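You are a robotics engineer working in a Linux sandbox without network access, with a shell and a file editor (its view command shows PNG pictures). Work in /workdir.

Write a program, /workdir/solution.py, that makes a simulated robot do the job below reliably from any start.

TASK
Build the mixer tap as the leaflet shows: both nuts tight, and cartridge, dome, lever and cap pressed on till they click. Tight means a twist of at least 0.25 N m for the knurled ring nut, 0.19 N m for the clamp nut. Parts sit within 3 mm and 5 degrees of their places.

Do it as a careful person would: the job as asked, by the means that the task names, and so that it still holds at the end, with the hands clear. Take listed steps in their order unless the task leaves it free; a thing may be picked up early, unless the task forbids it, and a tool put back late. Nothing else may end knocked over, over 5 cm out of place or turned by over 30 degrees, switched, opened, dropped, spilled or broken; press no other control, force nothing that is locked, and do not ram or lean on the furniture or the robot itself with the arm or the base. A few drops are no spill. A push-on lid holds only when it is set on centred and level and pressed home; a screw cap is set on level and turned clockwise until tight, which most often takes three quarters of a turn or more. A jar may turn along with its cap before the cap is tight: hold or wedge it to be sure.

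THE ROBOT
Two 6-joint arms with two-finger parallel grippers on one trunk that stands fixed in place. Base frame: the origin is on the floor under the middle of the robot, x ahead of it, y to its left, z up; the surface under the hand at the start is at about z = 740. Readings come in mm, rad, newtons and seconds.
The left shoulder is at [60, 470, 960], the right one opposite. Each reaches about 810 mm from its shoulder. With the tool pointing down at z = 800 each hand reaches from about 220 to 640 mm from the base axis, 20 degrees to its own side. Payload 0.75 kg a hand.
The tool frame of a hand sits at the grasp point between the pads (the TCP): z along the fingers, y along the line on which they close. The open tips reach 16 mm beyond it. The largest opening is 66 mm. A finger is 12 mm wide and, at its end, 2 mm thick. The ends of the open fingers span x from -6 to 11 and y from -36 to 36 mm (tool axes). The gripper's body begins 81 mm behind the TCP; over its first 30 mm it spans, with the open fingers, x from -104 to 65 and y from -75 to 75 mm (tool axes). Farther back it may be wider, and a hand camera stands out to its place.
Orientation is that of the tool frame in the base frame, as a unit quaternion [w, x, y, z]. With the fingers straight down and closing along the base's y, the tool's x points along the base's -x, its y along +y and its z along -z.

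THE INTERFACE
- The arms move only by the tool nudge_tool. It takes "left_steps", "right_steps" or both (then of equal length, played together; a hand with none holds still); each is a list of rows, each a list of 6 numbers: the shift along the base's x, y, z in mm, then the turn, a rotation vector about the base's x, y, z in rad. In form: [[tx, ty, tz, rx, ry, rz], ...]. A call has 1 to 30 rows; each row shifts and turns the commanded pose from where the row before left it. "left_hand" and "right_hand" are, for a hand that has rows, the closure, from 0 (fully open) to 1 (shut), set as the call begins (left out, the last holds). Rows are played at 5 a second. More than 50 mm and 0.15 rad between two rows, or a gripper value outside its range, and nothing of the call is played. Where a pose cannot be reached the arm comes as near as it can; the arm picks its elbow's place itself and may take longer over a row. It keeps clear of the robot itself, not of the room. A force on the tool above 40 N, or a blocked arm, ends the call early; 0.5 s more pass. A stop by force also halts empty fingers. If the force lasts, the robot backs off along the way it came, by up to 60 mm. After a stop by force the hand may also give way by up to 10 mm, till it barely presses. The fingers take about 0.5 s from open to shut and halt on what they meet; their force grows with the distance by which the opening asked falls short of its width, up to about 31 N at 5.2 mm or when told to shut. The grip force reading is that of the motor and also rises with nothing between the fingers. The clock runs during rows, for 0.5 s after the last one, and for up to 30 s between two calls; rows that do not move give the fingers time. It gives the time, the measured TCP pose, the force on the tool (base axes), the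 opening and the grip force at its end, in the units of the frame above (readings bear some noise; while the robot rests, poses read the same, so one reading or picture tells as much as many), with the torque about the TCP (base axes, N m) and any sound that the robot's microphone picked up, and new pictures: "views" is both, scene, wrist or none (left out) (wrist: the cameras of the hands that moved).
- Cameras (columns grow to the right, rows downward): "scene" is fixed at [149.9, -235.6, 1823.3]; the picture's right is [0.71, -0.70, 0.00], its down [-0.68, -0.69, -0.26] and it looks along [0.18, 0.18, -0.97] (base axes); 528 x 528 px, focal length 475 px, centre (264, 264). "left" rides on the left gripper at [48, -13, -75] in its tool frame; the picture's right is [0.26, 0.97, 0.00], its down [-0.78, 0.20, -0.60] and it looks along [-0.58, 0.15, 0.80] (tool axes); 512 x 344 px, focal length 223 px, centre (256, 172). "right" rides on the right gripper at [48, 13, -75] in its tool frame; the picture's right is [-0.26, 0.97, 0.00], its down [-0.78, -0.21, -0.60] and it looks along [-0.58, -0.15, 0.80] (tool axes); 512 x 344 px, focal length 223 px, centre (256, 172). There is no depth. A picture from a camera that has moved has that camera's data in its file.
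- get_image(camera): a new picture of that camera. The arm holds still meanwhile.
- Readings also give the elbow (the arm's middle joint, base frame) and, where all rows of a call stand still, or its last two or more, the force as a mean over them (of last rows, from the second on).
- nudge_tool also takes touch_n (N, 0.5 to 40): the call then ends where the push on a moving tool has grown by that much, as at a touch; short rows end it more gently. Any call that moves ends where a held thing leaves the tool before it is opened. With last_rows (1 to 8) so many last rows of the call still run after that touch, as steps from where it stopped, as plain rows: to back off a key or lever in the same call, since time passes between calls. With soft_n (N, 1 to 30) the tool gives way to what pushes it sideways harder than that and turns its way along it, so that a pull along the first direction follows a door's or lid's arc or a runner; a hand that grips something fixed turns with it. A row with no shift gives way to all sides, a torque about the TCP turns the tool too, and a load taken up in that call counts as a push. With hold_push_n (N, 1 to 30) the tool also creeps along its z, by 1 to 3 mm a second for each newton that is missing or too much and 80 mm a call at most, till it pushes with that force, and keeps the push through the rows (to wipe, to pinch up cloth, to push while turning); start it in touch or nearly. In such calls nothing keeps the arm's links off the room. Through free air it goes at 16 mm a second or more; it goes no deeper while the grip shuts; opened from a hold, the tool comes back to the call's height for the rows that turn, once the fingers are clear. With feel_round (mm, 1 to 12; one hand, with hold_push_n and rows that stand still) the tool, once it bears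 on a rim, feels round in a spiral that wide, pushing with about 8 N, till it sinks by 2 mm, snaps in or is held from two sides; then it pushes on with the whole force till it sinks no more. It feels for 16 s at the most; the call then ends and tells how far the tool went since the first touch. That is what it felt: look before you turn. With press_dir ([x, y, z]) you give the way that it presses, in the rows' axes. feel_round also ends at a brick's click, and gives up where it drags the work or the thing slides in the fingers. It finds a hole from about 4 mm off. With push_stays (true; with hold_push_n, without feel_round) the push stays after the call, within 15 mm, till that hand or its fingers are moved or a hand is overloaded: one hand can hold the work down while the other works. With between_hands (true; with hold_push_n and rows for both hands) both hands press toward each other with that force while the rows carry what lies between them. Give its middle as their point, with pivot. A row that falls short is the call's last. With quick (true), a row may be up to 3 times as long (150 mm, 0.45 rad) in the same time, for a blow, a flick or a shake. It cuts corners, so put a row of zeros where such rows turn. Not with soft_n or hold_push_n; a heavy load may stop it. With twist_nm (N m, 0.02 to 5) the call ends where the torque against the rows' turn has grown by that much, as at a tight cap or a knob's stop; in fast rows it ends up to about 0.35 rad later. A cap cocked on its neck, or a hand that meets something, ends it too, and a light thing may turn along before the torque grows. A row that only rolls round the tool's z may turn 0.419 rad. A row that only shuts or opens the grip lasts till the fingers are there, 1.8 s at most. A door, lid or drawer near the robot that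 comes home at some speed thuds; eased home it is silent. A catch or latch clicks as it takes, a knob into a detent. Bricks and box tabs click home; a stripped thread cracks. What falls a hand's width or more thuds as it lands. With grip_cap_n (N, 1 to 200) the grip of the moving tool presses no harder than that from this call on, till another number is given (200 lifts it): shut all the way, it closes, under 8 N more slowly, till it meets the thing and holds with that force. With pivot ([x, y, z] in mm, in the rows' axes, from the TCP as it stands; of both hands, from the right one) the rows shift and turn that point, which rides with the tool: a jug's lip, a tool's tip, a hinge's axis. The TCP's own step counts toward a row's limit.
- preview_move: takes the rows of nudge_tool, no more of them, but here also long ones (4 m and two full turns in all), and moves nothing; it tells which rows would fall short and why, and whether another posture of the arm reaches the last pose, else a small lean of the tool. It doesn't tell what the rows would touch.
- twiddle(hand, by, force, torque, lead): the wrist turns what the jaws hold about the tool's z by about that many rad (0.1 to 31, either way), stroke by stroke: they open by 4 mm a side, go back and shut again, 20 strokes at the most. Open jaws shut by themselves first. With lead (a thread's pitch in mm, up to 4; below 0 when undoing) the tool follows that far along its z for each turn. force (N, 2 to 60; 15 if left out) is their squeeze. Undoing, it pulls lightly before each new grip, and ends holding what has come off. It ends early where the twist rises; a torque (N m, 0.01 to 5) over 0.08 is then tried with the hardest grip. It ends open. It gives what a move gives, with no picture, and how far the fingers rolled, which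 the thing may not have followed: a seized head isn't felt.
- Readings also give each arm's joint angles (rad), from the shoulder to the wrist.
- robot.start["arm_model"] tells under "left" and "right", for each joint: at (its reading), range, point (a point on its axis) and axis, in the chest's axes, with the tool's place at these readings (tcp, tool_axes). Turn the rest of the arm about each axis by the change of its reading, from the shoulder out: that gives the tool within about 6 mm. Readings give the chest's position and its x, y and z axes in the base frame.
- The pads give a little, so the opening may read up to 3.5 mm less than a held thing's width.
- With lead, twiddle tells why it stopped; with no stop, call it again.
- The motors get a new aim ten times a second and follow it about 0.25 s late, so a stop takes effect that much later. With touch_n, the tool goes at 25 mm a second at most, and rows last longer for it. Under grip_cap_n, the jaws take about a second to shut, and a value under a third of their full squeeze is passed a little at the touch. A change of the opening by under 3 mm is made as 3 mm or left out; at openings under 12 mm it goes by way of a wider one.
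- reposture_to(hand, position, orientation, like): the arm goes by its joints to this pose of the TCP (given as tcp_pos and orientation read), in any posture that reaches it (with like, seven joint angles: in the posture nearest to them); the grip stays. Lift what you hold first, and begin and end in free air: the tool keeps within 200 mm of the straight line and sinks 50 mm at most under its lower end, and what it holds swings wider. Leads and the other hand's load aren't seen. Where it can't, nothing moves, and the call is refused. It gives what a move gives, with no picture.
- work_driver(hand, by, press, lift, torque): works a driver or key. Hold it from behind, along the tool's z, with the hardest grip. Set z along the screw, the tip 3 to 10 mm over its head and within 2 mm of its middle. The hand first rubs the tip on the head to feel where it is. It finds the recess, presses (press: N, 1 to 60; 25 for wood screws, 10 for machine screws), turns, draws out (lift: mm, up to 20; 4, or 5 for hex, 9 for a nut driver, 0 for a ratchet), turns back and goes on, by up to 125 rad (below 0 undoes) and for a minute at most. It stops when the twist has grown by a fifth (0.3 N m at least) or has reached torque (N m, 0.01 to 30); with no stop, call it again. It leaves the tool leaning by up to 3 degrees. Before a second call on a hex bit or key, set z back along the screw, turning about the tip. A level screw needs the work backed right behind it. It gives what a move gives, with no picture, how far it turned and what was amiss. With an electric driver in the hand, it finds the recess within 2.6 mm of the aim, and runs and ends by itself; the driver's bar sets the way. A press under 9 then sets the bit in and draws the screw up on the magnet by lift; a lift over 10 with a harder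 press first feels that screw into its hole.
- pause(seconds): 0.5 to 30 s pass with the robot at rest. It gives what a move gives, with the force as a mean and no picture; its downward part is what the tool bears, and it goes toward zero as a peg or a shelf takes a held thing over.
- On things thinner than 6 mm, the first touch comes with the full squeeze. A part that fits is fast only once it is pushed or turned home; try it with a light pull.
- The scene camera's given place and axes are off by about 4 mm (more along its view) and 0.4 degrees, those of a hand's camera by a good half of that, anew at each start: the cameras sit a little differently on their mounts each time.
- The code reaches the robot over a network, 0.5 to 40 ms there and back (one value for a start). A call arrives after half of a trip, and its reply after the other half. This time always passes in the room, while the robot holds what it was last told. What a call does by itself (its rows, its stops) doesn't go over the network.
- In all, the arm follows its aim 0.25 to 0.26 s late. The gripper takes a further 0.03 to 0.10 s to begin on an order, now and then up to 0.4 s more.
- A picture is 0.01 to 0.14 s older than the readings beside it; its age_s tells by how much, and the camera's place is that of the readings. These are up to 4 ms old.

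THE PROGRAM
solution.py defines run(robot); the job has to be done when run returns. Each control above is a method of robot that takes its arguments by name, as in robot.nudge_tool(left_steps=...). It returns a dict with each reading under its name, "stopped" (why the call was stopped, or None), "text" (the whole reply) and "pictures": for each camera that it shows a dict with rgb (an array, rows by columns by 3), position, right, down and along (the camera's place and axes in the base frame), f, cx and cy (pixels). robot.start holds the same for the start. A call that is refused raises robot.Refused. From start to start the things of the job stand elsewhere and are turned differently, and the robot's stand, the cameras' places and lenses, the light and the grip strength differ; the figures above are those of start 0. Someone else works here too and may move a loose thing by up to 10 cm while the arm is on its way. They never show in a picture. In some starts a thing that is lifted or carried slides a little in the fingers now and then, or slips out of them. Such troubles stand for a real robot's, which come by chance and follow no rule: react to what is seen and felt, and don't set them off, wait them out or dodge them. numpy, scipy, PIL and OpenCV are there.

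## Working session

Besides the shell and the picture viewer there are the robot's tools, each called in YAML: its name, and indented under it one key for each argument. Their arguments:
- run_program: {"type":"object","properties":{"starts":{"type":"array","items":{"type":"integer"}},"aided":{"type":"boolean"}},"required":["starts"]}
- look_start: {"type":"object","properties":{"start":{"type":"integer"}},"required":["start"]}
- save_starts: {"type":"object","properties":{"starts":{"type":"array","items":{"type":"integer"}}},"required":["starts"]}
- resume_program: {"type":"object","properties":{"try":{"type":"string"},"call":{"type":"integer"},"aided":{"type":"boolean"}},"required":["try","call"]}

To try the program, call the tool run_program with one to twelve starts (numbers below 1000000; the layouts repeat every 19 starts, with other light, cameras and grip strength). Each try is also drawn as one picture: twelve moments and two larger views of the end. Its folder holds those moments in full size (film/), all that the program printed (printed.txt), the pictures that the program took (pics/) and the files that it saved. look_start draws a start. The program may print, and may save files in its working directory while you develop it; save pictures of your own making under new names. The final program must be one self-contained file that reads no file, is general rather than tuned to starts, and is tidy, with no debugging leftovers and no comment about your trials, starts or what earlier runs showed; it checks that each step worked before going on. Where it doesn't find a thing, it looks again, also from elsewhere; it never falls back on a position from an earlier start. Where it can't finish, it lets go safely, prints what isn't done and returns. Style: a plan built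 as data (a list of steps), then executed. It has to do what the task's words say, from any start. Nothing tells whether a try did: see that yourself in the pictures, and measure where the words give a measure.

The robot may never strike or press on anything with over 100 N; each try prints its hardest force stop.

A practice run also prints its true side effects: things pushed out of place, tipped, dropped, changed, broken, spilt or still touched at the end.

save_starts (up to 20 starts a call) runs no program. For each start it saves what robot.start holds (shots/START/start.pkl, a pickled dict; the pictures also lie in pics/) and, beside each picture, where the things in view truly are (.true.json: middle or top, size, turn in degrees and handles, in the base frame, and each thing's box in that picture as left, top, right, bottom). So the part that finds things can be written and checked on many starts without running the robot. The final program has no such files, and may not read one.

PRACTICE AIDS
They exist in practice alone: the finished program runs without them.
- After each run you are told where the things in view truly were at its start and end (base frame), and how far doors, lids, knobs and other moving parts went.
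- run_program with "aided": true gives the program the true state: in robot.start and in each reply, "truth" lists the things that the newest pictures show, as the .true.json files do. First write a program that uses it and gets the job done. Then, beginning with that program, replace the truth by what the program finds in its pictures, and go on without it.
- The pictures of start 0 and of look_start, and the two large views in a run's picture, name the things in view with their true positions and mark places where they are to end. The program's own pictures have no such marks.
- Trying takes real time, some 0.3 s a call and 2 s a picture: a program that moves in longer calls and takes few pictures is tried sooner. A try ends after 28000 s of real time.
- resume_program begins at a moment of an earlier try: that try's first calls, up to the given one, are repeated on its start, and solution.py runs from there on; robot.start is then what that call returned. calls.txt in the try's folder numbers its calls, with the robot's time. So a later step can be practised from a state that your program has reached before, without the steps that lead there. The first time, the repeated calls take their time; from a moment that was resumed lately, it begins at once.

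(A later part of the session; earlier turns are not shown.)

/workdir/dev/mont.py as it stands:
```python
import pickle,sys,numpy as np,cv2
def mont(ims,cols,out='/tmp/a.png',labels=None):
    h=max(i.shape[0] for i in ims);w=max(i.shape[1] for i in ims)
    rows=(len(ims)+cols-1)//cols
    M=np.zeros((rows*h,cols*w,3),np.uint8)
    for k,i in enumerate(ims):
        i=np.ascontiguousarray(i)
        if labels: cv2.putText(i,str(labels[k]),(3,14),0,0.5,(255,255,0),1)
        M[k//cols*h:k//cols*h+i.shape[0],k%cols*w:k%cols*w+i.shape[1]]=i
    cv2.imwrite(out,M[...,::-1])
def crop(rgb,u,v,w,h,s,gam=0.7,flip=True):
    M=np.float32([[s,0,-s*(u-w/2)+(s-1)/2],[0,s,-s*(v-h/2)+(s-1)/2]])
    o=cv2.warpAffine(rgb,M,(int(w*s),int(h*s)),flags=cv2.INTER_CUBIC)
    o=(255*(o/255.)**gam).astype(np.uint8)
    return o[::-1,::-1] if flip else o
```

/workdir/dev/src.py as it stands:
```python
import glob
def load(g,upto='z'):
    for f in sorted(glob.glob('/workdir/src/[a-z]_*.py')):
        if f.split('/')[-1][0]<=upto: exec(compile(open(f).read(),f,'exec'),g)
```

```bash
cd /workdir; cat dev/h.py; cut -c1-210 runs/036_start70/log.txt | sed -n 1,140p
```

```text
"""dev harness: loads src, logs NOTEs to log.txt, pickles the fitter at each step"""
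import resource,sys,pickle,os,time,traceback,glob; sys.path.insert(0,'/workdir/dev')
import src; src.load(globals(),'z'); OPTIONS=[]
from mont import *
np.set_printoptions(precision=1,suppress=True,linewidth=200)
NM={'tap body':'body','swivel spout':'spout','knurled ring nut':'ring nut','tap cartridge':'cartridge','dome cover':'dome','mixer lever':'lever','lever cap':'cap'}
class S: clock=0; n=0; truth=[]; calls=0; f=None; fitter=None
class Proxy:
    def __init__(s,r): s.r=r; s.start=r.start; s.Refused=r.Refused
    def __getattr__(s,k):
        f=getattr(s.r,k)
        def g(**a):
            r=f(**a); S.calls+=1; S.clock=r.get('clock',S.clock)
            if r.get('pictures') and 'truth' in r: S.truth=[dict(t,name=NM.get(t['name'],t['name'])) for t in r['truth'] if 'size' in t]
            ex=[l for l in r['text'].split('\n') if l.startswith('heard')]
            if ex or r.get('stopped'): NOTE('   !!',*ex,str(r.get('stopped'))[:110])
            return r
        return g
def drawpic(p,things,s=2,box=None):
    im=np.ascontiguousarray(cv2.resize((255*(p.rgb/255.)**.7).astype(np.uint8),None,fx=s,fy=s,interpolation=cv2.INTER_CUBIC))
    for t in things:
        for u in p.expect(t,things)[1]: cv2.circle(im,tuple(np.round((u+.5)*s-.5).astype(int)),0,(0,255,0),-1)
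    if box is not None:
        u=np.round(p.project(np.array(box[0],float))*s).astype(int); w,h=box[1]*s//2,box[2]*s//2
        im=np.pad(im,((h,h),(w,w),(0,0))); u=np.clip(u,0,[512*s,344*s]); im=im[u[1]:u[1]+2*h,u[0]:u[0]+2*w]
    return im[::-1,::-1]
def where(f,a):
    q=f.body.pose.inv@a.pose@a.load.pose; return np.r_[q.p,np.degrees(np.cross(Z,q.z))[:2]]
def fmt(v):
    if isinstance(v,(float,np.floating)): return '%.2f'%v
    if isinstance(v,np.ndarray): return '['+' '.join('%.1f'%x for x in v.ravel())+']'
    if isinstance(v,(list,tuple)): return '('+' '.join(map(fmt,v))+')'
    return str(v)
def bbc(t):
    P=t.pose(t.shape.surface(4)); return (P.min(0)+P.max(0))/2
def tru(t):
    c=[u for u in S.truth if u['name']==t.name]
    if not c: return ''
    u=min(c,key=lambda u:norm(u['centre']-t.centre)); return 'T%s t%d y%d'%(fmt(np.array(u['centre'])),u['tilt'],u['yaw'])
def meta(p): return dict({k:v for k,v in p.__dict__.items() if k not in('rgb','image','free')},gains=p.image.mean((0,1),dtype=float)/p.rgb.mean((0,1)))
def gains_of(tone): return BOARD_COLOUR/(np.exp(tone[2]+np.array([tone[0],0,tone[1]]))-4)
def dump(f,name):
    r=f.robot; f.robot=None
    for a in f.arms: a.robot=None; a.reply={k:v for k,v in a.reply.items() if k!='pictures'}
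    pickle.dump(f,open(name,'wb')); f.robot=r
    for a in f.arms: a.robot=r
def NOTE(*args,pic=None,mark=None,survey=None):
    if S.f is None: S.f=open('log.txt','a'); os.makedirs('notes',exist_ok=True)
    tail=''
    if pic:
        S.n+=1; p,th=pic; tail='#%d %s'%(S.n,tru(th[0]))
        cv2.imwrite('notes/%03d.jpg'%S.n,np.ascontiguousarray(drawpic(p,th,2)[...,::-1]),[cv2.IMWRITE_JPEG_QUALITY,92])
        pickle.dump((p.rgb,meta(p),np.packbits(p.free),[(t.name,t.pose) for t in th],S.truth),open('notes/%03d.pkl'%S.n,'wb'))
    if mark:
        f,k=mark; dump(f,'m%d.pkl'%k); tail='(%d) cpu %d calls %d'%(k,time.process_time(),S.calls)
        if getattr(S,'stop',None)==k: S.f.write('%.1f STOP (%d)\n'%(S.clock,k)); S.f.flush(); raise Stop
    if survey:
        f,pics,haze=survey; S.n+=1
        im=np.clip(np.stack([haze.shares[PALE,3]+haze.shares[SCARLET,3]+haze.shares[YELLOW,4],haze.shares[PALE,3]+haze.shares[YELLOW,4]+haze.shares[BLACK,4],haze.shares[PALE,3]+haze.shares[AZURE,5]],-1)*200+(1-f.table[...,None])*[0,0,55]+(f.fixed.heights[...,None]>f.bare.heights[...,None]+5)*[0,50,0],0,255).astype(np.uint8)
        for t in f.loose: im.reshape(-1,3)[haze.ground.cells(t.pose(t.shape.wires[::3,:3]))]=(255,0,255)
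        cv2.imwrite('notes/%03d.jpg'%S.n,cv2.resize(im[::-1,::-1,::-1],None,fx=2,fy=2))
        pickle.dump([(p.rgb,meta(p),np.packbits(p.free)) for p in pics],open('notes/%03d.pkl'%S.n,'wb'))
        sh={id(o[2]):o[0] for o in OPTIONS}
        tail='#%d '%S.n+'; '.join('%s %s t%d %.2f'%(t.name,fmt(t.centre),angle(t.pose.z,Z),sh.get(id(t),0)) for t in f.loose if args[0]=='found' or t.name==args[1]); OPTIONS.clear()
    S.f.write('%.1f '%S.clock+' '.join(map(fmt,args))+' '+tail+'\n'); S.f.flush()
class Stop(Exception): pass
def loadpic(rgb,d,free):
    p=Picture.__new__(Picture); p.__dict__.update(d); p.rgb=rgb; p.balance(d['gains'] if 'gains' in d else gains_of(d['board_tone'])); p.free=np.unpackbits(free)[:rgb.size//3].reshape(rgb.shape[:2]); return p
def guarded(fn):
    try: fn()
    except Stop: print('stopped as asked')
    except Exception: tb=traceback.format_exc(); print(tb[-700:]); NOTE('CRASH',tb)
    print('clock %d cpu %d calls %d rss %d'%(S.clock,time.process_time(),S.calls,resource.getrusage(0).ru_maxrss/1024))
def fresh(robot,stop=None):
    S.stop=stop; guarded(lambda:run(Proxy(robot)))
def revive(robot,run_,k):
    f=pickle.load(open('/workdir/runs/%s/m%d.pkl'%(run_,k),'rb')); f.robot=r=Proxy(robot)
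    f.fittings=[s for s in PLAN[k:] if s.entry]; f.fitted=[s for s in PLAN[:k] if s.entry]; f.body.shape=assembled(f.fitted); f.finished=assembled(f.fitted+f.fittings)
    for t in f.loose: t.shape=SHAPES[t.name]
    for a in f.arms:
        a.robot=r; a.note(robot.start)
        if not hasattr(a,'gains'): a.gains=gains_of(a.tone)
    return f
def resume(robot,run_,k,stop=None):
    S.stop=stop; guarded(lambda:carry_out(revive(robot,run_,k),PLAN[k:]))
0.0 STEP find the parts (0) cpu 0 calls 0
46.1 calibrated left 10 0.71 [0.5 -0.0 -0.4 -1.0 -1.9 -0.1] [-14.0 -1.5 0.9] [485.8 -50.2 756.0] 
92.7 calibrated right 11 0.67 [0.3 -0.3 0.2 -1.2 -0.9 -0.2] [-7.2 -0.7 0.4] [486.1 -50.5 756.0] 
92.7 found #1 slide ring [511.3 160.0 766.6] t0 0.84; slide ring [410.9 159.9 766.8] t0 0.83; limiter ring [456.4 -384.3 760.7] t0 0.84; clamp nut [492.1 267.8 768.9] t0 0.69; cartridge [358.2 17.5 773.2] t89 0
92.7 STEP stand the cartridge up, so that it cannot roll (1) cpu 62 calls 46
92.7 pick right cartridge (1 45 0) [358.2 17.5 773.2] tilt 89.88 slant 44.88 
99.8 see cartridge 0.54 [-0.1 0.3 0.0] [-0.0 0.0 -0.4] #2 T[363.0 8.0 773.0] t90 y-87
106.6 at [-0.1 -0.7 -0.2] [-4.2 -3.8 3.6] 
110.5 set down cartridge [310.1 58.8 740.0] tilt 0.00 slant 45.00 
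118.0 load cartridge 33.70 0.42 [-0.3 -0.0 -0.9] [-0.0 1.6 -0.0] #3 T[310.0 61.0 796.0] t1 y-165
125.2 down [1.4 0.7 1.7] [-2.1 -9.2 4.3] 
133.9 see cartridge 0.50 [2.4 1.1 0.0] [0.0 0.0 0.4] #4 T[317.0 62.0 774.0] t0 y-166
133.9 STEP fit the base seal (2) cpu 64 calls 66
133.9 pick right base seal (0 -20 0) [411.1 74.7 765.4] tilt 0.00 slant 20.00 
145.7 see base seal 0.56 [0.3 0.0 0.1] [0.0 0.0 0.0] #5 T[416.0 76.0 765.0] t0 y-90
155.0 at [-0.0 -0.1 1.0] [-8.7 -14.0 4.3] 
163.7 load base seal 4.40 0.86 [2.7 -0.6 0.7] [3.5 -1.3 0.2] #6 T[495.0 -53.0 904.0] t2 y-127
163.7 body 0.76 plate 49.36 [0.3 -0.1 -0.0] 0.02 #7 T[491.0 -49.0 820.0] t0 y-90
172.5 over right (0 -20 0) 22.14 [-0.0 1.7 136.7 0.0 -0.6] 
185.1 hooked [-1.6 -4.0 123.5 -9.9 2.3] [15.2 18.3 0.6] 
204.1 body 0.79 plate 140.48 [-3.1 -0.4 0.0] 1.15 #8 T[488.0 -50.0 820.0] t0 y-89
204.1 on tap? base seal 0.78 [0.0 -0.1 107.1] 15.67 -1.18 #9 T[488.0 -50.0 865.0] t18 y-123
204.1 STEP fit the base ring (3) cpu 66 calls 102
204.1 pick left base ring (0 10 0) [511.0 75.1 761.4] tilt 0.00 slant 10.00 
216.6 see base ring 0.79 [-1.5 -1.6 -0.0] [0.0 -0.0 0.0] #10 T[515.0 75.0 762.0] t0 y-90
225.2 at [0.1 0.7 -0.4] [-4.7 4.3 5.4] 
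229.2 set down base ring [298.1 -13.2 740.0] tilt 0.00 slant 10.00 
234.2 load base ring 57.70 0.74 [0.1 0.3 -0.5] [-0.3 -0.6 0.4] #11 T[302.0 -12.0 768.0] t0 y-154
237.7 down [-0.5 0.1 1.2] [-3.8 8.1 6.2] 
244.4 see base ring 0.68 [0.1 -0.1 0.0] [-0.0 0.0 0.0] #12 T[303.0 -12.0 746.0] t0 y-153
244.4 pick right base ring (0 -10 0) [297.9 -13.4 745.5] tilt 0.00 slant 10.00 
256.2 see base ring 0.44 [0.9 -0.5 0.0] [0.0 -0.0 -0.0] #13 T[303.0 -12.0 746.0] t0 y-153
265.8 at [0.4 -0.6 -0.9] [-3.5 -8.5 4.4] 
279.6 load base ring 57.00 0.43 [-0.6 -0.1 -0.9] [-0.1 0.2 -0.1] #14 T[489.0 -47.0 912.0] t1 y-17
279.6 body 0.74 plate 66.63 [-0.2 -0.4 0.0] 1.22 #15 T[488.0 -50.0 820.0] t0 y-89
289.4 over right (0 -10 0) 10.07 [-0.8 -0.1 136.0 0.1 0.1] 
291.2 lower [-0.8 -0.9 120.1 -0.4 0.4] [-0.5 -1.1 1.7] 
293.1 lower [-1.0 -0.8 108.2 -0.1 0.2] [-1.0 -0.5 0.8] 
294.9 lower [-1.0 -0.6 95.5 -0.2 0.3] [1.1 1.3 2.2] 
296.8 lower [-0.9 -0.5 79.0 -0.6 0.5] [-8.6 -9.5 0.6] 
298.6 lower [-0.1 0.7 68.7 0.0 -0.0] [4.4 5.4 0.9] 
300.4 lower [-1.0 -0.4 54.4 -0.3 0.4] [-7.6 -6.7 1.9] 
302.2 lower [-0.7 -0.6 40.1 -0.3 0.2] [2.9 2.9 3.2] 
309.7 STEP fit the lower slide ring (4) cpu 69 calls 153
309.7 pick left slide ring (0 0 0) [511.3 160.0 766.6] tilt 0.02 slant 0.02 
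327.8 see slide ring 0.87 [-1.7 -1.3 0.0] [0.0 -0.0 0.0] #16 T[515.0 160.0 766.0] t0 y-90
335.7 at [0.8 -0.6 0.4] [4.3 -1.5 0.2] 
339.9 set down slide ring [310.1 -13.2 740.0] tilt 0.00 slant 0.00 
346.2 load slide ring 53.30 0.64 [-0.0 0.1 -0.5] [0.2 -0.6 0.0] #17 T[314.0 -13.0 766.0] t1 y-166
350.4 down [0.7 -1.2 0.7] [0.3 -0.2 4.2] 
357.3 see slide ring 0.60 [-0.3 -0.4 -0.0] [-0.0 -0.0 -0.0] #18 T[316.0 -14.0 743.0] t0 y-165
357.3 pick right slide ring (0 -10 0) [310.4 -15.4 743.5] tilt 0.00 slant 10.00 
369.4 see slide ring 0.75 [1.0 0.0 0.1] [0.0 -0.0 0.0] #19 T[316.0 -14.0 743.0] t0 y-165
380.6 at [-0.3 -0.8 -0.2] [6.6 10.4 7.6] 
393.0 load slide ring 53.30 0.72 [0.5 -0.0 -0.9] [-0.1 -0.2 -0.1] #20 T[488.0 -48.0 905.0] t0 y46
393.0 body 0.76 plate 73.28 [0.3 0.1 -0.0] 1.18 #21 T[488.0 -50.0 820.0] t0 y-89
395.9 over right (0 -10 0) 10.13 [-0.1 -0.3 135.6 -0.1 0.2] 
397.6 lower [-0.3 -1.5 123.8 -0.2 0.1] [16.4 14.0 0.9] 
399.4 lower [0.0 -1.0 111.3 0.0 -0.2] [0.5 1.1 2.6] 
401.2 lower [0.0 -0.6 98.5 -0.2 0.1] [1.9 1.7 2.8] 
402.9 lower [0.6 -0.0 86.4 -0.2 0.1] [1.6 0.6 2.9] 
404.7 lower [-0.4 -1.0 73.1 -0.1 -0.2] [0.5 0.0 3.3] 
406.4 lower [-1.0 -0.6 60.9 0.0 -0.2] [1.5 0.1 2.2] 
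408.2 lower [0.6 0.9 55.0 0.6 -0.7] [-0.3 0.7 2.8] 
410.0 lower [-1.0 -0.1 44.2 0.1 -0.0] [-11.9 -9.1 1.6] 
416.7 STEP make room for the spout (5) cpu 72 calls 200
416.7 pick right cap (0 0 0) [369.4 -78.6 762.0] tilt 0.00 slant 0.00 
425.5 see cap 0.75 [-1.2 -1.1 -0.0] [-0.0 -0.0 0.0] #22 T[373.0 -78.0 761.0] t0 y76
434.5 at [-0.5 -0.0 -0.1] [-3.4 -4.5 0.9] 
438.7 set down cap [322.2 -109.2 740.0] tilt 0.00 slant 0.00 
442.4 load cap 22.90 0.82 [-0.7 -0.3 -0.0] [-0.0 0.7 0.0] #23 T[327.0 -108.0 769.0] t0 y121
448.5 down [2.1 1.4 -0.2] [-5.5 -9.1 7.7] 
457.0 see cap 0.86 [0.6 -0.9 -0.0] [0.0 -0.0 -0.0] #24 T[330.0 -107.0 745.0] t0 y120
457.0 STEP fit the spout (6) cpu 74 calls 221
457.0 pick right spout (0 -15 240) [524.4 -225.4 788.8] tilt 0.42 slant 14.71 
467.3 see spout 0.70 [-1.1 -0.3 -1.1] [1.3 -0.2 0.0] #25 T[527.0 -251.0 787.0] t0 y0
473.8 at [0.4 -0.7 0.3] [17.2 9.5 -2.0] 
485.1 load spout 54.80 0.42 [15.5 -0.3 5.0] [-0.4 25.1 -0.3] #26 T[408.0 -48.0 915.0] t22 y-83
485.1 body 0.87 plate 52.37 [-0.0 0.3 -0.0] 1.24 #27 T[488.0 -50.0 820.0] t0 y-89
485.1 TROUBLE the spout sits askew in the fingers 
488.0 set down spout [609.8 -244.5 743.3] tilt 6.88 slant 18.77 
502.4 load spout 54.80 0.75 [-0.6 0.2 -4.4] [0.2 -7.8 -2.4] #28 T[621.0 -160.0 777.0] t21 y-174
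509.7 down [11.5 -7.2 30.5] [-9.2 -5.4 -1.3] 
516.4 see spout 0.16 [2.5 3.1 0.0] [-0.0 -0.0 -3.6] #29 T[619.0 -161.0 762.0] t8 y-175
536.7 searched spout False (([616.7 -186.8 768.9] 7.01)) #30 spout [616.7 -186.8 768.9] t7 0.68
536.7 pick right spout (0 15 75) [616.7 -186.8 768.9] tilt 7.01 slant 18.24 
548.7 see spout 0.46 [0.2 -0.2 0.1] [-0.0 -0.0 -0.6] #31 T[619.0 -161.0 762.0] t8 y-175
557.6 at [-0.3 0.0 -1.0] [4.2 1.4 0.5] 
568.1 load spout 54.80 0.44 [-10.3 -0.3 -0.4] [0.5 -15.0 -0.1] #32 T[405.0 -43.0 924.0] t17 y-92
568.1 body 0.50 plate 26.79 [-0.1 -0.9 0.0] 1.24 #33 T[488.0 -50.0 820.0] t0 y-89
568.1 TROUBLE the spout sits askew in the fingers 
571.0 set down spout [609.8 -220.5 743.3] tilt 6.88 slant 17.33 
578.3 load spout 54.80 0.42 [-2.4 -0.2 1.4] [0.5 -2.2 2.5] #34 T[625.0 -133.0 780.0] t20 y180
585.0 down [12.4 -2.7 16.0] [-6.2 -2.9 -0.1] 
591.3 see spout 0.13 [-2.6 1.6 -0.0] [-0.0 0.0 0.4] #35 T[631.0 -131.0 762.0] t8 y180
607.3 searched spout False (([626.4 -157.7 768.9] 6.90)) #36 spout [626.4 -157.7 768.9] t6 0.68
607.3 pick right spout (0 -20 270) [626.4 -157.7 768.9] tilt 6.90 slant 20.33 
620.1 see spout 0.67 [-0.2 -0.2 0.0] [-0.0 -0.0 -0.6] #37 T[631.0 -131.0 762.0] t8 y180
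625.9 at [-0.3 -0.7 -0.9] [2.5 2.5 1.6] 
644.1 load spout 55.90 0.35 [0.9 0.1 1.0] [0.0 1.8 -0.3] #38 T[403.0 -54.0 930.0] t1 y-89
644.1 body 0.74 plate 43.65 [0.4 0.8 0.0] 1.29 #39 T[488.0 -50.0 820.0] t0 y-89
653.3 over right (0 -20 270) 18.14 [2.1 0.9 139.2 0.1 -0.5] 
655.1 lower [-0.8 -0.5 122.0 -0.3 0.5] [15.1 12.2 -2.2] 
656.9 lower [0.3 0.4 110.8 -0.1 0.2] [13.7 10.2 -1.5] 
658.7 lower [-1.0 1.7 99.5 -0.0 0.1] [13.7 10.9 -1.0] 
660.5 lower [-0.6 1.7 91.4 0.2 -0.0] [13.0 11.6 -2.1] 
662.3 lower [-0.8 0.2 75.3 -0.1 0.5] [0.0 0.7 0.4] 
664.1 lower [-0.5 -0.1 65.6 -0.1 0.4] [-5.8 -4.5 1.7] 
665.9 lower [-0.5 -0.4 50.2 -0.3 0.5] [-1.5 -1.3 0.6] 
667.7 lower [-0.3 0.2 36.7 0.3 0.5] [2.1 0.1 5.4] 
674.6 STEP fit the upper slide ring (7) cpu 94 calls 315
674.6 pick left slide ring (0 0 0) [410.9 159.9 766.8] tilt 0.00 slant 0.00 
686.5 see slide ring 0.85 [-1.8 -1.3 0.0] [0.0 -0.0 -0.0] #40 T[415.0 160.0 766.0] t0 y-90
694.3 at [0.5 0.0 1.0] [-3.8 3.6 2.6] 
698.4 set down slide ring [310.1 -1.2 740.0] tilt 0.00 slant 0.00 
704.2 load slide ring 54.00 0.46 [0.2 0.0 -0.3] [0.0 -0.1 0.0] #41 T[315.0 -4.0 765.0] t0 y-90
708.0 down [-0.2 1.0 0.1] [-4.8 8.9 4.6] 
714.0 see slide ring 0.61 [0.1 -0.3 -0.0] [-0.0 0.0 0.0] #42 T[315.0 1.0 743.0] t0 y-90
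714.0 pick right slide ring (0 10 0) [309.8 0.0 743.5] tilt 0.00 slant 10.00 
726.5 see slide ring 0.58 [1.2 -1.0 0.0] [-0.0 -0.0 0.0] #43 T[315.0 1.0 743.0] t0 y-90
739.2 at [1.1 0.7 1.0] [-1.2 -4.8 7.6] 
751.2 load slide ring 53.60 0.63 [0.0 0.0 -0.4] [-0.1 -0.8 0.2] #44 T[489.0 -51.0 902.0] t1 y16
751.2 body 0.70 plate 43.83 [-0.1 -0.0 0.0] 1.09 #45 T[488.0 -50.0 820.0] t0 y-89
757.6 over right (0 10 0) 8.60 [-0.4 -0.4 135.4 -0.2 -0.1] 
759.4 lower [0.2 -1.0 122.9 -0.2 0.5] [-7.1 -6.2 1.1] 
761.1 lower [1.3 -1.2 112.5 -0.2 -0.0] [15.9 14.9 -0.1] 
762.9 lower [-0.2 -0.0 101.8 0.2 -0.1] [4.4 3.9 2.9] 
764.7 lower [0.6 -0.2 94.4 0.2 0.0] [-2.5 -1.7 3.3] 
770.8 STEP start the ring nut (8) cpu 97 calls 361
770.8 pick left ring nut (0 0 0) [387.2 269.6 761.8] tilt 0.00 slant 0.00 
782.2 see ring nut 0.63 [-2.0 -1.1 0.0] [-0.0 -0.0 0.0] #46 T[391.0 270.0 762.0] t0 y60
786.0 at [-0.9 -0.5 -0.4] [3.3 -1.3 2.7] 
790.0 set down ring nut [310.1 -1.2 740.0] tilt 0.00 slant 0.00 
799.8 load ring nut 54.80 0.60 [0.6 -0.0 -1.0] [0.1 -1.2 0.0] #47 T[314.0 -2.0 772.0] t0 y-45
803.6 down [0.3 0.1 0.5] [-0.4 2.2 5.5] 
809.8 see ring nut 0.64 [1.0 -0.7 0.0] [-0.0 -0.0 0.0] #48 T[317.0 0.0 746.0] t0 y-45
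809.8 pick right ring nut (0 10 0) [311.6 -1.4 746.0] tilt 0.00 slant 10.00 
822.5 see ring nut 0.59 [0.5 -1.0 0.0] [-0.0 -0.0 0.0] #49 T[317.0 0.0 746.0] t0 y-45
827.6 at [-0.3 0.8 -0.8] [5.8 13.1 6.0] 
840.5 load ring nut 54.40 0.48 [-0.3 -0.1 -0.8] [0.1 -0.6 -0.1] #50 T[488.0 -50.0 901.0] t1 y76
```

```bash
cd /workdir; cut -c1-190 runs/036_start66/log.txt | grep -v "lower\| turn " | sed -n 45,215p
```

```text
385.3 TROUBLE the spout sits askew in the fingers 
388.1 set down spout [259.7 -41.3 743.3] tilt 6.88 slant 17.33 
400.1 load spout 54.60 0.63 [-0.2 0.0 -0.1] [0.1 -0.1 0.1] #20 T[270.0 44.0 801.0] t15 y179
408.9 down [0.6 -4.8 3.4] [-5.9 -11.9 -0.9] 
414.8 see spout 0.63 [-2.2 0.2 -0.0] [-0.0 0.0 -3.1] #21 T[270.0 44.0 762.0] t8 y177
414.8 pick left spout (0 -15 105) [263.6 15.6 768.9] tilt 6.88 slant 18.67 
429.8 see spout 0.61 [0.2 0.3 0.0] [-0.0 -0.0 -0.2] #22 T[270.0 44.0 762.0] t8 y177
437.5 at [-0.1 -0.2 0.2] [-5.5 9.9 1.2] 
441.8    !! stopped in row 6 (left hand): the held thing left the tool; the commanded pose is now the measured one 
441.8 TROUBLE the left arm was stopped: stopped in row 6 (left hand): the held thing left the tool; the commanded pose is now the measured one 
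472.7 searched spout False (([260.2 14.7 768.7] 6.94)) #23 spout [260.2 14.7 768.7] t6 0.58
472.7 pick left spout (0 -15 105) [260.2 14.7 768.7] tilt 6.94 slant 18.72 
491.1 see spout 0.65 [0.5 0.9 0.0] [-0.0 -0.0 1.0] #24 T[266.0 44.0 762.0] t8 y178
504.0 at [1.1 -0.9 -1.2] [0.6 -1.5 1.7] 
514.7 load spout 55.20 0.38 [0.9 0.0 -0.2] [0.1 0.6 0.4] #25 T[356.0 4.0 932.0] t2 y-91
514.7 body 0.75 plate 48.68 [-0.3 0.3 -0.0] -0.44 #26 T[441.0 1.0 820.0] t0 y-90
516.7 over left (0 -15 105) 13.93 [0.3 0.4 133.4 0.3 0.1] 
538.3 STEP fit the upper slide ring (7) cpu 82 calls 247
538.3 pick left slide ring (0 10 0) [462.2 206.5 766.6] tilt 0.01 slant 10.00 
548.3 see slide ring 0.90 [-0.2 -0.2 0.0] [-0.0 -0.0 -0.0] #27 T[466.0 211.0 766.0] t0 y-90
554.4 at [0.1 -0.1 0.3] [-5.7 2.2 1.6] 
564.7 load slide ring 53.30 0.52 [0.4 -0.5 0.1] [-0.1 -0.7 0.1] #28 T[439.0 2.0 906.0] t0 y-60
564.7 body 0.77 plate 41.82 [-0.1 -0.4 -0.0] -0.19 #29 T[441.0 1.0 820.0] t0 y-90
573.7 over left (0 10 0) 9.88 [0.7 -0.6 139.0 -0.6 -0.1] 
587.9 STEP start the ring nut (8) cpu 84 calls 273
587.9 pick left ring nut (0 10 0) [406.6 332.4 762.0] tilt 0.02 slant 9.98 
595.4 see ring nut 0.74 [0.3 0.1 -0.0] [-0.0 -0.0 -0.0] #30 T[410.0 337.0 762.0] t0 y41
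600.6 at [0.6 -0.4 -0.6] [-4.4 1.4 2.7] 
613.1 load ring nut 53.90 0.44 [0.4 -0.5 0.1] [-0.0 -1.1 0.0] #31 T[439.0 0.0 908.0] t0 y55
613.1 body 0.66 plate 41.69 [-0.3 0.3 -0.0] -0.29 #32 T[441.0 1.0 820.0] t0 y-90
621.2 over left (0 10 0) 9.07 [-0.0 -0.4 135.5 -0.1 0.3] 
629.2 started 54 [0.2 0.0 105.2 0.2 0.1] [-15.0 16.1 0.3] 
634.6 STEP point the spout to the front (9) cpu 86 calls 295
651.1 body 0.75 plate 123.55 [0.1 -0.6 0.0] -0.17 #33 T[441.0 1.0 820.0] t0 y-90
651.1 on tap? spout 0.58 [-0.1 1.3 39.0] 0.79 0.32 #34 T[355.0 1.0 823.0] t2 y-90
651.1 STEP tighten the ring nut (10) cpu 87 calls 300
661.4 body 0.77 plate 126.68 [-0.0 -0.3 -0.0] -0.18 #35 T[441.0 1.0 820.0] t0 y-90
665.3 body 0.59 plate 35.98 [0.2 0.2 0.0] -0.29 #36 T[441.0 1.0 820.0] t0 y-90
701.4 body 0.66 plate 40.97 [-0.3 -0.4 0.0] -0.02 #37 T[440.0 0.0 820.0] t0 y-90
722.7 body 0.62 plate 44.78 [-0.9 0.1 -0.0] 0.31 #38 T[440.0 0.0 820.0] t0 y-90
743.8 body 0.64 plate 43.00 [0.1 -0.8 -0.0] 0.20 #39 T[440.0 0.0 820.0] t0 y-90
764.5 body 0.70 plate 44.61 [-0.6 -2.5 0.0] -0.81 #40 T[439.0 -3.0 820.0] t0 y-91
784.8 body 0.69 plate 46.62 [-2.2 -2.4 -0.0] -0.70 #41 T[437.0 -6.0 820.0] t0 y-91
808.4 body 0.72 plate 44.95 [0.1 0.0 0.0] -0.74 #42 T[437.0 -6.0 820.0] t0 y-91
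831.1 body 0.63 plate 42.00 [-0.1 -0.5 -0.0] -0.70 #43 T[437.0 -6.0 820.0] t0 y-91
852.9 body 0.66 plate 44.00 [-0.3 -1.8 -0.0] -1.61 #44 T[437.0 -8.0 820.0] t0 y-92
870.9    !! stopped in row 20 (right hand): the torque grew by the amount asked; the commanded pose is now the measured on 
872.5 careful 1128 twist 0.38 0.37 [-6.6 -9.7 2.1] 
874.1 careful 1134 twist 0.73 0.77 [-8.9 -12.4 0.9] 
879.2 STEP set the cartridge in (11) cpu 90 calls 410
879.2 pick right cartridge (0 10 0) [406.0 -118.7 780.2] tilt 0.01 slant 9.99 
885.6 see cartridge 0.48 [-3.9 -4.4 0.0] [-0.0 -0.0 0.1] #45 T[407.0 -119.0 790.0] t0 y-90
894.4 at [0.3 0.3 -0.0] [-8.4 -6.4 1.5] 
904.5 load cartridge 22.60 0.50 [0.6 0.3 -0.8] [0.3 -0.9 -0.1] #46 T[436.0 -8.0 935.0] t0 y-138
904.5 body 0.53 plate 42.01 [-0.1 -0.4 0.0] -1.86 #47 T[436.0 -8.0 820.0] t0 y-92
907.6 over right (0 10 0) 9.00 [0.2 0.4 134.3 -0.1 0.3] 
913.0 press 8 [-0.9 -0.1 104.1 -0.1 0.2] [-3.2 -2.7 7.1] 
914.7    !! heard: snap None 
914.7 press 14 [-1.4 -0.4 98.3 -0.1 0.2] [9.5 10.6 17.0] 
919.9 STEP click the cartridge home (12) cpu 92 calls 431
919.9 STEP start the clamp nut (13) cpu 92 calls 431
919.9 pick left clamp nut (0 20 0) [512.8 343.8 760.4] tilt 24.37 slant 4.38 
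931.5 see clamp nut 0.65 [-0.4 -0.1 0.2] [1.4 -1.0 0.2] #48 T[515.0 347.0 759.0] t23 y75
936.7 at [0.0 0.1 0.4] [0.4 -0.4 2.7] 
940.6 set down clamp nut [561.6 321.0 740.0] tilt 0.00 slant 20.00 
945.2 load clamp nut 47.40 0.56 [-0.8 -0.6 -1.7] [-0.1 -0.4 0.3] #49 T[564.0 325.0 773.0] t0 y-2
948.9 down [0.6 -0.7 0.9] [-6.8 2.1 6.0] 
954.9 see clamp nut 0.67 [0.1 -0.1 0.0] [-0.0 -0.0 0.0] #50 T[566.0 325.0 750.0] t0 y-2
954.9 pick left clamp nut (0 -15 0) [562.3 320.3 753.0] tilt 0.01 slant 14.99 
960.4 see clamp nut 0.67 [0.7 -0.1 -0.0] [-0.0 0.0 0.0] #51 T[566.0 325.0 750.0] t0 y-2
971.1 at [0.0 0.2 -0.6] [18.9 -4.5 -4.1] 
985.6 load clamp nut 48.00 0.45 [-0.3 0.0 0.1] [-0.1 -2.0 -0.2] #52 T[434.0 -10.0 946.0] t0 y116
985.6 body 0.63 plate 60.51 [-0.1 0.3 -0.0] -1.95 #53 T[436.0 -8.0 820.0] t0 y-92
989.6 over left (0 -15 0) 17.18 [0.4 0.3 171.9 0.1 0.1] 
1005.4 started 54 [0.0 0.2 119.7 -0.3 0.1] [-13.7 12.6 -2.2] 
1010.9 STEP tighten the clamp nut (14) cpu 95 calls 476
1027.1 body 0.47 plate 106.08 [-0.1 -0.7 0.0] -1.94 #54 T[436.0 -8.0 820.0] t0 y-92
1030.9 body 0.37 plate 39.71 [0.8 0.8 0.0] -2.11 #55 T[436.0 -8.0 820.0] t0 y-92
1040.7 TROUBLE the fingers closed to 23 mm on the clamp nut 
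1059.0 body 0.48 plate 128.17 [-0.2 0.1 0.0] -1.90 #56 T[437.0 -8.0 820.0] t0 y-92
1062.8 body 0.35 plate 38.84 [0.4 0.9 0.0] -1.77 #57 T[437.0 -8.0 820.0] t0 y-92
1097.1 body 0.35 plate 41.88 [0.5 0.4 0.0] -1.93 #58 T[437.0 -8.0 820.0] t0 y-92
1118.2 body 0.35 plate 44.86 [0.3 0.5 0.0] -2.01 #59 T[437.0 -8.0 820.0] t0 y-92
1137.8 body 0.36 plate 42.87 [0.5 0.6 0.0] -1.95 #60 T[437.0 -8.0 820.0] t0 y-92
1158.7 body 0.36 plate 40.83 [0.7 0.4 0.0] -1.75 #61 T[437.0 -8.0 820.0] t0 y-92
1179.5 body 0.36 plate 41.96 [0.7 0.2 0.0] -1.67 #62 T[436.0 -8.0 820.0] t0 y-92
1201.0 body 0.41 plate 44.74 [0.7 0.3 0.0] -1.74 #63 T[436.0 -8.0 820.0] t0 y-92
1222.5 body 0.42 plate 43.77 [-0.0 0.1 0.0] -1.87 #64 T[436.0 -8.0 820.0] t0 y-92
1241.2 body 0.46 plate 41.96 [0.0 0.2 0.0] -1.86 #65 T[437.0 -8.0 820.0] t0 y-92
1259.5    !! stopped in row 21 (right hand): the torque grew by the amount asked; the commanded pose is now the measured on 
1263.0 body 0.45 plate 40.85 [-0.2 -0.0 0.0] -1.81 #66 T[437.0 -8.0 820.0] t0 y-92
1276.7    !! stopped in row 3 (right hand): the torque grew by the amount asked; the commanded pose is now the measured one 
1278.2 careful 1146 twist 0.36 0.37 [17.6 17.1 0.4] 
1279.8 careful 1152 twist 0.71 0.74 [16.3 14.5 1.0] 
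1285.0 STEP fit the limiter ring (15) cpu 100 calls 606
1285.0 pick right limiter ring (0 10 0) [343.2 -118.9 760.1] tilt 0.00 slant 10.00 
1291.9 see limiter ring 0.68 [-4.0 -4.3 0.0] [0.0 -0.0 -0.0] #67 T[344.0 -119.0 760.0] t0 y-90
1303.0 at [0.2 0.7 -0.4] [-1.2 -0.7 0.8] 
1314.1 load limiter ring 30.70 0.55 [-0.5 -0.4 0.2] [-0.0 -2.5 0.0] #68 T[437.0 -8.0 940.0] t0 y-108
1314.1 body 0.52 plate 40.44 [-0.3 -0.2 0.0] -1.92 #69 T[436.0 -8.0 820.0] t0 y-92
1320.3 over right (0 10 0) 7.41 [0.1 0.4 171.8 -0.1 0.4] 
1330.2 STEP set the dome on (16) cpu 102 calls 631
1330.2 pick right dome (0 -15 0) [246.6 -125.4 756.9] tilt 0.01 slant 15.00 
1339.2 see dome 0.74 [-0.4 0.1 -0.0] [-0.0 -0.0 0.0] #70 T[251.0 -121.0 756.0] t0 y-2
1352.5 at [-5.9 -3.1 25.3] [-0.5 -0.9 2.3] 
1354.6 TROUBLE the fingers closed to 0 mm on the dome 
1379.0 searched dome False (([246.5 -125.5 756.9] 0.01)) #71 dome [246.5 -125.5 756.9] t0 0.61
1379.0 pick right dome (0 -15 0) [246.5 -125.5 756.9] tilt 0.01 slant 15.00 
1389.7 see dome 0.73 [-0.2 0.2 -0.0] [-0.0 -0.0 0.0] #72 T[251.0 -121.0 756.0] t0 y-2
1403.5 at [-4.1 2.0 28.5] [-2.7 -6.8 3.2] 
1406.0 TROUBLE the fingers closed to 0 mm on the dome 
1430.7 searched dome False (([246.6 -125.3 756.9] 0.01)) #73 dome [246.6 -125.3 756.9] t0 0.60
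1430.7 pick right dome (0 -15 0) [246.6 -125.3 756.9] tilt 0.01 slant 15.00 
1444.3 see dome 0.73 [-0.5 0.0 -0.0] [-0.0 -0.0 -0.0] #74 T[251.0 -121.0 756.0] t0 y-2
1459.5 at [0.3 1.1 12.2] [-3.5 -8.7 2.6] 
1474.6 load dome 54.60 0.42 [0.3 0.1 -1.9] [-0.0 1.1 -0.0] #75 T[459.0 -24.0 958.0] t5 y118
1474.6 body 0.63 plate 60.43 [0.0 -0.0 0.0] -1.79 #76 T[436.0 -8.0 820.0] t0 y-92
1485.2 over right (0 -15 0) 14.29 [0.8 -0.3 172.9 -0.7 -0.2] 
1488.8 wiggle 9 [-4.3 -5.5 158.6 -1.9 1.4] [13.3 13.6 3.1] 
1494.3 wiggle 9 [-2.5 -5.0 139.2 -1.4 1.0] [14.0 14.7 4.4] 
1497.8 wiggle 9 [-0.3 -5.0 130.5 -1.4 0.5] [12.1 13.3 1.2] 
1501.3 wiggle 9 [-0.6 -1.8 121.7 -0.5 0.1] [11.1 11.6 -0.8] 
1504.6 press 8 [-0.5 -0.7 116.4 -0.1 -0.6] [7.8 8.7 3.4] 
1506.6 press 14 [-0.6 -0.9 116.4 0.4 -0.8] [18.1 21.3 9.7] 
1508.4 press 20 [-1.0 -2.1 115.9 0.4 -0.8] [19.2 20.7 12.0] 
1510.2 press 26 [-2.2 -5.5 114.1 0.3 -0.6] [8.1 8.9 12.0] 
1511.9 press 32 [-2.7 -6.7 113.5 0.3 -0.6] [17.9 17.6 20.6] 
1517.6 STEP click the dome home (17) cpu 117 calls 732
1527.8 body 0.58 plate 124.53 [-2.8 -3.0 0.0] -2.02 #77 T[434.0 -11.0 820.0] t0 y-92
1549.5 top press 9 [-3.0 -2.7 1.1] [6.4 7.3 8.9] 
1551.2 top press 15 [-4.0 -3.8 -0.2] [9.7 11.7 14.0] 
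1553.0    !! heard: snap None 
1553.0 top press 21 [-4.3 -4.0 -0.6] [4.5 5.3 13.5] 
1557.2 STEP set the lever on (18) cpu 117 calls 756
1557.2 pick right lever (0 -10 210) [342.7 -209.3 768.1] tilt 0.04 slant 9.97 
1564.2 see lever 0.16 [-2.9 -0.8 -0.0] [0.0 -0.0 -3.7] #78 T[342.0 -240.0 769.0] t0 y0
1579.1 searched lever False (([336.1 -217.6 768.0] 0.02)) #79 lever [336.1 -217.6 768.0] t0 0.53
1579.1 pick right lever (0 -10 210) [336.1 -217.6 768.0] tilt 0.02 slant 9.99 
1588.3 see lever 0.39 [0.1 1.2 0.0] [-0.0 0.0 -0.1] #80 T[342.0 -240.0 769.0] t0 y0
1605.8 at [4.8 3.8 6.0] [-7.2 -4.7 2.1] 
1621.7 load lever 42.80 0.41 [-1.2 -0.3 -0.1] [-0.3 1.3 2.5] #81 T[372.0 -16.0 947.0] t2 y-94
1621.7 body 0.64 plate 58.09 [0.7 0.3 0.0] -2.00 #82 T[434.0 -11.0 820.0] t0 y-92
1630.9 over right (0 -10 210) 10.39 [-6.7 -9.7 191.7 0.4 -1.5] 
1638.1 wiggle 9 [-4.6 -4.8 155.7 -0.2 -0.3] [20.6 25.0 5.9] 
1639.9 press 8 [-4.0 -3.8 155.1 -0.5 -0.2] [-6.6 -9.6 2.2] 
1641.6 press 14 [-3.6 -3.8 152.8 -0.1 -0.2] [0.2 -0.2 9.5] 
1643.4 press 20 [-3.9 -3.9 152.2 0.3 -0.4] [11.4 14.7 18.6] 
1645.1    !! heard: snap None 
1645.1 press 26 [-5.5 -4.5 148.6 0.2 -0.3] [12.6 14.5 19.3] 
1649.9 STEP click the lever home (19) cpu 124 calls 803
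1649.9 STEP set the cap on (20) cpu 124 calls 803
1649.9 pick right cap (0 -15 0) [371.0 -340.1 762.0] tilt 0.00 slant 15.00 
1663.5 see cap 0.04 [0.2 0.2 0.0] [-0.0 0.0 -0.0] #83 T[368.0 -346.0 761.0] t0 y123
1678.1 searched cap False (([362.0 -350.7 759.4] 46.56)) #84 cap [362.0 -350.7 759.4] t46 0.54
1678.1 pick right cap (0 -45 0) [362.0 -350.7 759.4] tilt 46.56 slant 1.95 
1687.5 see cap 0.47 [0.3 0.3 0.3] [-0.1 -0.0 -0.0] #85 T[368.0 -346.0 761.0] t0 y123
1705.2 at [-0.3 0.6 3.4] [-4.7 -0.8 2.1] 
1709.1 set down cap [391.1 -314.3 756.0] tilt 0.00 slant 45.00 
1713.8 load cap 22.90 0.64 [-0.7 -0.3 -0.9] [-0.1 0.4 -0.4] #86 T[394.0 -325.0 779.0] t46 y71
1721.6 down [-3.9 1.2 5.6] [4.6 3.1 8.0] 
1728.8 see cap 0.71 [-5.7 -3.7 0.0] [0.0 -0.0 -0.1] #87 T[386.0 -312.0 761.0] t0 y64
1728.8 pick right cap (0 -15 0) [380.4 -317.0 762.0] tilt 0.00 slant 15.00 
1733.8 see cap 0.58 [-0.1 0.1 0.0] [-0.0 0.0 -0.0] #88 T[386.0 -312.0 761.0] t0 y64
1751.7 at [-0.2 2.7 2.4] [-6.4 -3.1 2.3] 
1766.7 load cap 22.60 0.74 [-1.3 -0.3 1.4] [-0.0 -1.1 -0.0] #89 T[463.0 -36.0 960.0] t7 y-142
1766.7 body 0.48 plate 46.20 [-2.6 -2.5 0.0] -1.90 #90 T[432.0 -13.0 820.0] t0 y-92
1776.6 over right (0 -15 0) 16.10 [0.8 1.6 193.7 0.4 0.6] 
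1780.2 wiggle 9 [-0.8 -5.0 177.7 -1.7 0.9] [12.9 13.1 1.9] 
1783.5 wiggle 9 [-1.4 -2.3 175.5 -1.0 0.5] [1.3 2.6 -2.8] 
1785.2    !! heard: snap None 
1785.2 press 8 [-0.4 -1.2 172.5 -0.6 0.1] [10.7 12.3 6.5] 
```

```bash
cd /workdir; cut -c1-190 runs/036_start66/log.txt | grep -v "lower\| turn " | sed -n 1,45p; ls runs/036_start66; head -c 1500 runs/036_start66/calls.txt; grep -n " 13[45][0-9]\.[0-9]" runs/036_start66/calls.txt | cut -c1-250 | head -20
```

```text
0.0 STEP find the parts (0) cpu 0 calls 0
48.3 calibrated left 11 0.71 [-0.7 -0.4 0.1 1.8 -0.5 -1.5] [-3.5 -4.3 0.1] [436.0 -3.4 756.0] 
94.4 calibrated right 11 0.62 [0.8 0.3 -0.1 -3.2 0.5 0.6] [-5.0 -0.5 -0.7] [435.8 -4.0 756.0] 
94.4 found #1 slide ring [462.2 206.5 766.6] t0 0.82; slide ring [362.0 206.9 766.7] t0 0.82; limiter ring [343.2 -118.9 760.1] t0 0.69; cap [371.0 -340.1 762.0] t0 0.78; base seal [361.8 12
94.4 STEP stand the cartridge up, so that it cannot roll (1) cpu 56 calls 48
94.4 STEP fit the base seal (2) cpu 56 calls 48
94.4 pick left base seal (0 10 0) [361.8 121.4 765.4] tilt 0.00 slant 10.00 
103.9 see base seal 0.62 [0.1 0.2 0.0] [-0.0 -0.0 0.0] #2 T[366.0 126.0 765.0] t0 y-90
109.6 at [0.3 0.2 0.3] [-6.1 6.1 2.7] 
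120.8 load base seal 4.30 0.81 [1.8 -0.3 -0.9] [1.3 -1.9 -0.0] #3 T[438.0 2.0 906.0] t2 y-141
120.8 body 0.69 plate 35.93 [0.8 0.4 -0.0] -0.19 #4 T[441.0 1.0 820.0] t0 y-90
123.8 over left (0 10 0) 8.31 [0.5 0.1 135.7 -0.4 -0.0] 
136.9 hooked [1.0 1.1 119.1 7.1 -7.2] [12.4 -15.6 3.0] 
160.2 body 0.75 plate 145.21 [-0.4 -0.5 0.0] -0.18 #5 T[441.0 1.0 820.0] t0 y-90
160.2 on tap? base seal 0.62 [1.0 1.0 107.2] 16.89 -1.80 #6 T[442.0 2.0 865.0] t19 y-142
160.2 STEP fit the base ring (3) cpu 58 calls 77
160.2 pick left base ring (0 10 0) [474.7 132.6 761.5] tilt 0.01 slant 9.99 
171.8 see base ring 0.79 [0.2 -0.4 0.0] [-0.0 -0.0 -0.0] #7 T[479.0 137.0 762.0] t0 y172
178.4 at [0.2 -0.3 -0.1] [-7.8 5.8 2.5] 
188.2 load base ring 57.40 0.43 [0.1 -0.7 -1.2] [-0.4 0.4 0.6] #8 T[439.0 0.0 909.0] t0 y174
188.2 body 0.56 plate 40.68 [0.1 0.5 -0.0] -0.16 #9 T[441.0 1.0 820.0] t0 y-90
192.6 over left (0 10 0) 10.25 [0.4 0.5 134.3 0.1 0.1] 
203.8 wiggle 9 [-0.0 0.5 106.0 0.5 0.3] [1.7 -0.9 1.0] 
223.2 pick left slide ring (0 10 0) [362.0 206.9 766.7] tilt 0.00 slant 10.00 
230.7 see slide ring 0.89 [-0.1 0.1 0.0] [-0.0 -0.0 -0.0] #10 T[366.0 211.0 766.0] t0 y-90
237.2 at [0.3 -0.1 0.0] [0.4 0.2 2.2] 
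248.7 load slide ring 53.30 0.49 [-0.4 -0.6 -0.5] [-0.1 -0.9 0.2] #11 T[439.0 -1.0 908.0] t1 y-105
248.7 body 0.69 plate 45.44 [-0.3 0.2 -0.0] -0.29 #12 T[441.0 1.0 820.0] t0 y-90
257.5 over left (0 10 0) 9.05 [0.3 -0.3 133.3 -0.2 0.4] 
277.0 STEP make room for the spout (5) cpu 62 calls 132
277.0 pick right dome (0 -30 0) [293.4 -47.3 767.7] tilt 31.77 slant 1.90 
291.8 see dome 0.51 [-0.6 -0.6 -0.1] [-0.2 0.9 -0.2] #13 T[297.0 -43.0 767.0] t27 y-118
301.0 at [0.0 -0.3 0.3] [-4.1 -7.3 3.6] 
305.0 set down dome [259.8 -133.8 740.0] tilt 0.00 slant 30.00 
310.6 load dome 54.20 0.51 [2.6 -0.2 -0.5] [0.4 3.6 1.5] #14 T[266.0 -132.0 785.0] t4 y-1
318.3 down [3.0 -0.8 20.5] [1.2 1.8 3.6] 
324.5 see dome 0.04 [0.6 0.1 -0.0] [0.0 0.0 -0.0] #15 T[251.0 -121.0 756.0] t0 y-2
344.4 searched dome False (([246.6 -125.4 756.9] 0.01)) #16 dome [246.6 -125.4 756.9] t0 0.62
344.4 STEP fit the spout (6) cpu 72 calls 162
344.4 pick right spout (0 -15 255) [474.0 -178.7 789.5] tilt 1.63 slant 13.37 
356.8 see spout 0.55 [2.7 0.6 -1.3] [0.5 -1.7 -0.4] #17 T[478.0 -200.0 787.0] t0 y0
373.9 at [-0.3 -0.5 2.8] [8.6 6.7 -3.9] 
385.3 load spout 54.60 0.48 [9.8 0.0 0.5] [-0.0 10.6 -0.0] #18 T[357.0 13.0 933.0] t13 y-92
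385.3 body 0.63 plate 40.39 [0.8 -0.2 -0.0] -0.14 #19 T[441.0 1.0 820.0] t0 y-90
385.3 TROUBLE the spout sits askew in the fingers 
calls.txt
film
film.png
log.txt
m0.pkl
m1.pkl
m10.pkl
m11.pkl
m12.pkl
m13.pkl
m14.pkl
m15.pkl
m16.pkl
m17.pkl
m18.pkl
m19.pkl
m2.pkl
m20.pkl
m21.pkl
m22.pkl
m3.pkl
m4.pkl
m5.pkl
m6.pkl
m7.pkl
m8.pkl
m9.pkl
notes
pics
printed.txt
solution.py
1 2.8 s nudge_tool
2 6.3 s nudge_tool
3 6.4 s get_image
4 12.6 s nudge_tool
5 13.4 s nudge_tool
6 15.8 s nudge_tool
7 16.5 s nudge_tool
8 20.1 s nudge_tool
9 20.9 s nudge_tool
10 23.7 s nudge_tool
11 24.4 s nudge_tool
12 28.3 s nudge_tool
13 29.0 s nudge_tool
14 31.6 s nudge_tool
15 32.4 s nudge_tool
16 35.8 s nudge_tool
17 36.5 s nudge_tool
18 39.1 s nudge_tool
19 39.9 s nudge_tool
20 41.7 s nudge_tool
21 42.4 s nudge_tool
22 44.6 s nudge_tool
23 45.4 s nudge_tool
24 47.6 s nudge_tool
25 48.3 s nudge_tool
26 55.3 s nudge_tool
27 59.1 s nudge_tool
28 59.8 s nudge_tool
29 62.2 s nudge_tool
30 63.0 s nudge_tool
31 66.4 s nudge_tool
32 67.1 s nudge_tool
33 70.0 s nudge_tool
34 70.7 s nudge_tool
35 74.5 s nudge_tool
36 75.3 s nudge_tool
37 77.8 s nudge_tool
38 78.6 s nudge_tool
39 82.0 s nudge_tool
40 82.8 s nudge_tool
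41 85.4 s nudge_tool
42 86.1 s nudge_tool
43 87.9 s nudge_tool
44 88.7 s nudge_tool
45 90.9 s nudge_tool
46 91.6 s nudge_tool
47 93.6 s nudge_tool
48 94.4 s nudge_tool
49 98.5 s nudge_tool
50 102.8 s nudge_tool
51 103.9 s nudge_tool
52 105.9 s nudge_tool
53 108.0 s nudge_tool
54 109.6 s nudge_tool
55 111.6 s nudge_tool
56 113.6 s nudge_tool
57 119.7 s nudge_tool
58 120.8 s nudge_tool
59 122.6 s nudge_tool
60 123.8 s nudge_tool
61 127.0 s nudge_tool
62 128.1 s nudge_tool
63 129.3 s nudge_tool
64 130.5 s nudge_tool
65 131.7 s nudge_tool
66 132.8 s nudge_tool
67 134.0 s nudge_tool
68 136.9 s nudge_tool
69 138.3 s nudge_tool
70 139.4 s nudge_tool
71 141.2 s nudge_tool
635:635 1340.6 s nudge_tool
636:636 1341.6 s nudge_tool
637:637 1342.5 s nudge_tool
638:638 1343.5 s nudge_tool
639:639 1344.5 s nudge_tool
640:640 1345.4 s nudge_tool
641:641 1346.4 s nudge_tool
642:642 1348.2 s nudge_tool
643:643 1349.4 s nudge_tool
644:644 1350.5 s nudge_tool
645:645 1351.5 s nudge_tool
646:646 1352.5 s nudge_tool
647:647 1354.6 s nudge_tool
648:648 1355.8 s nudge_tool
649:649 1356.9 s nudge_tool
650:650 1358.5 s nudge_tool
```

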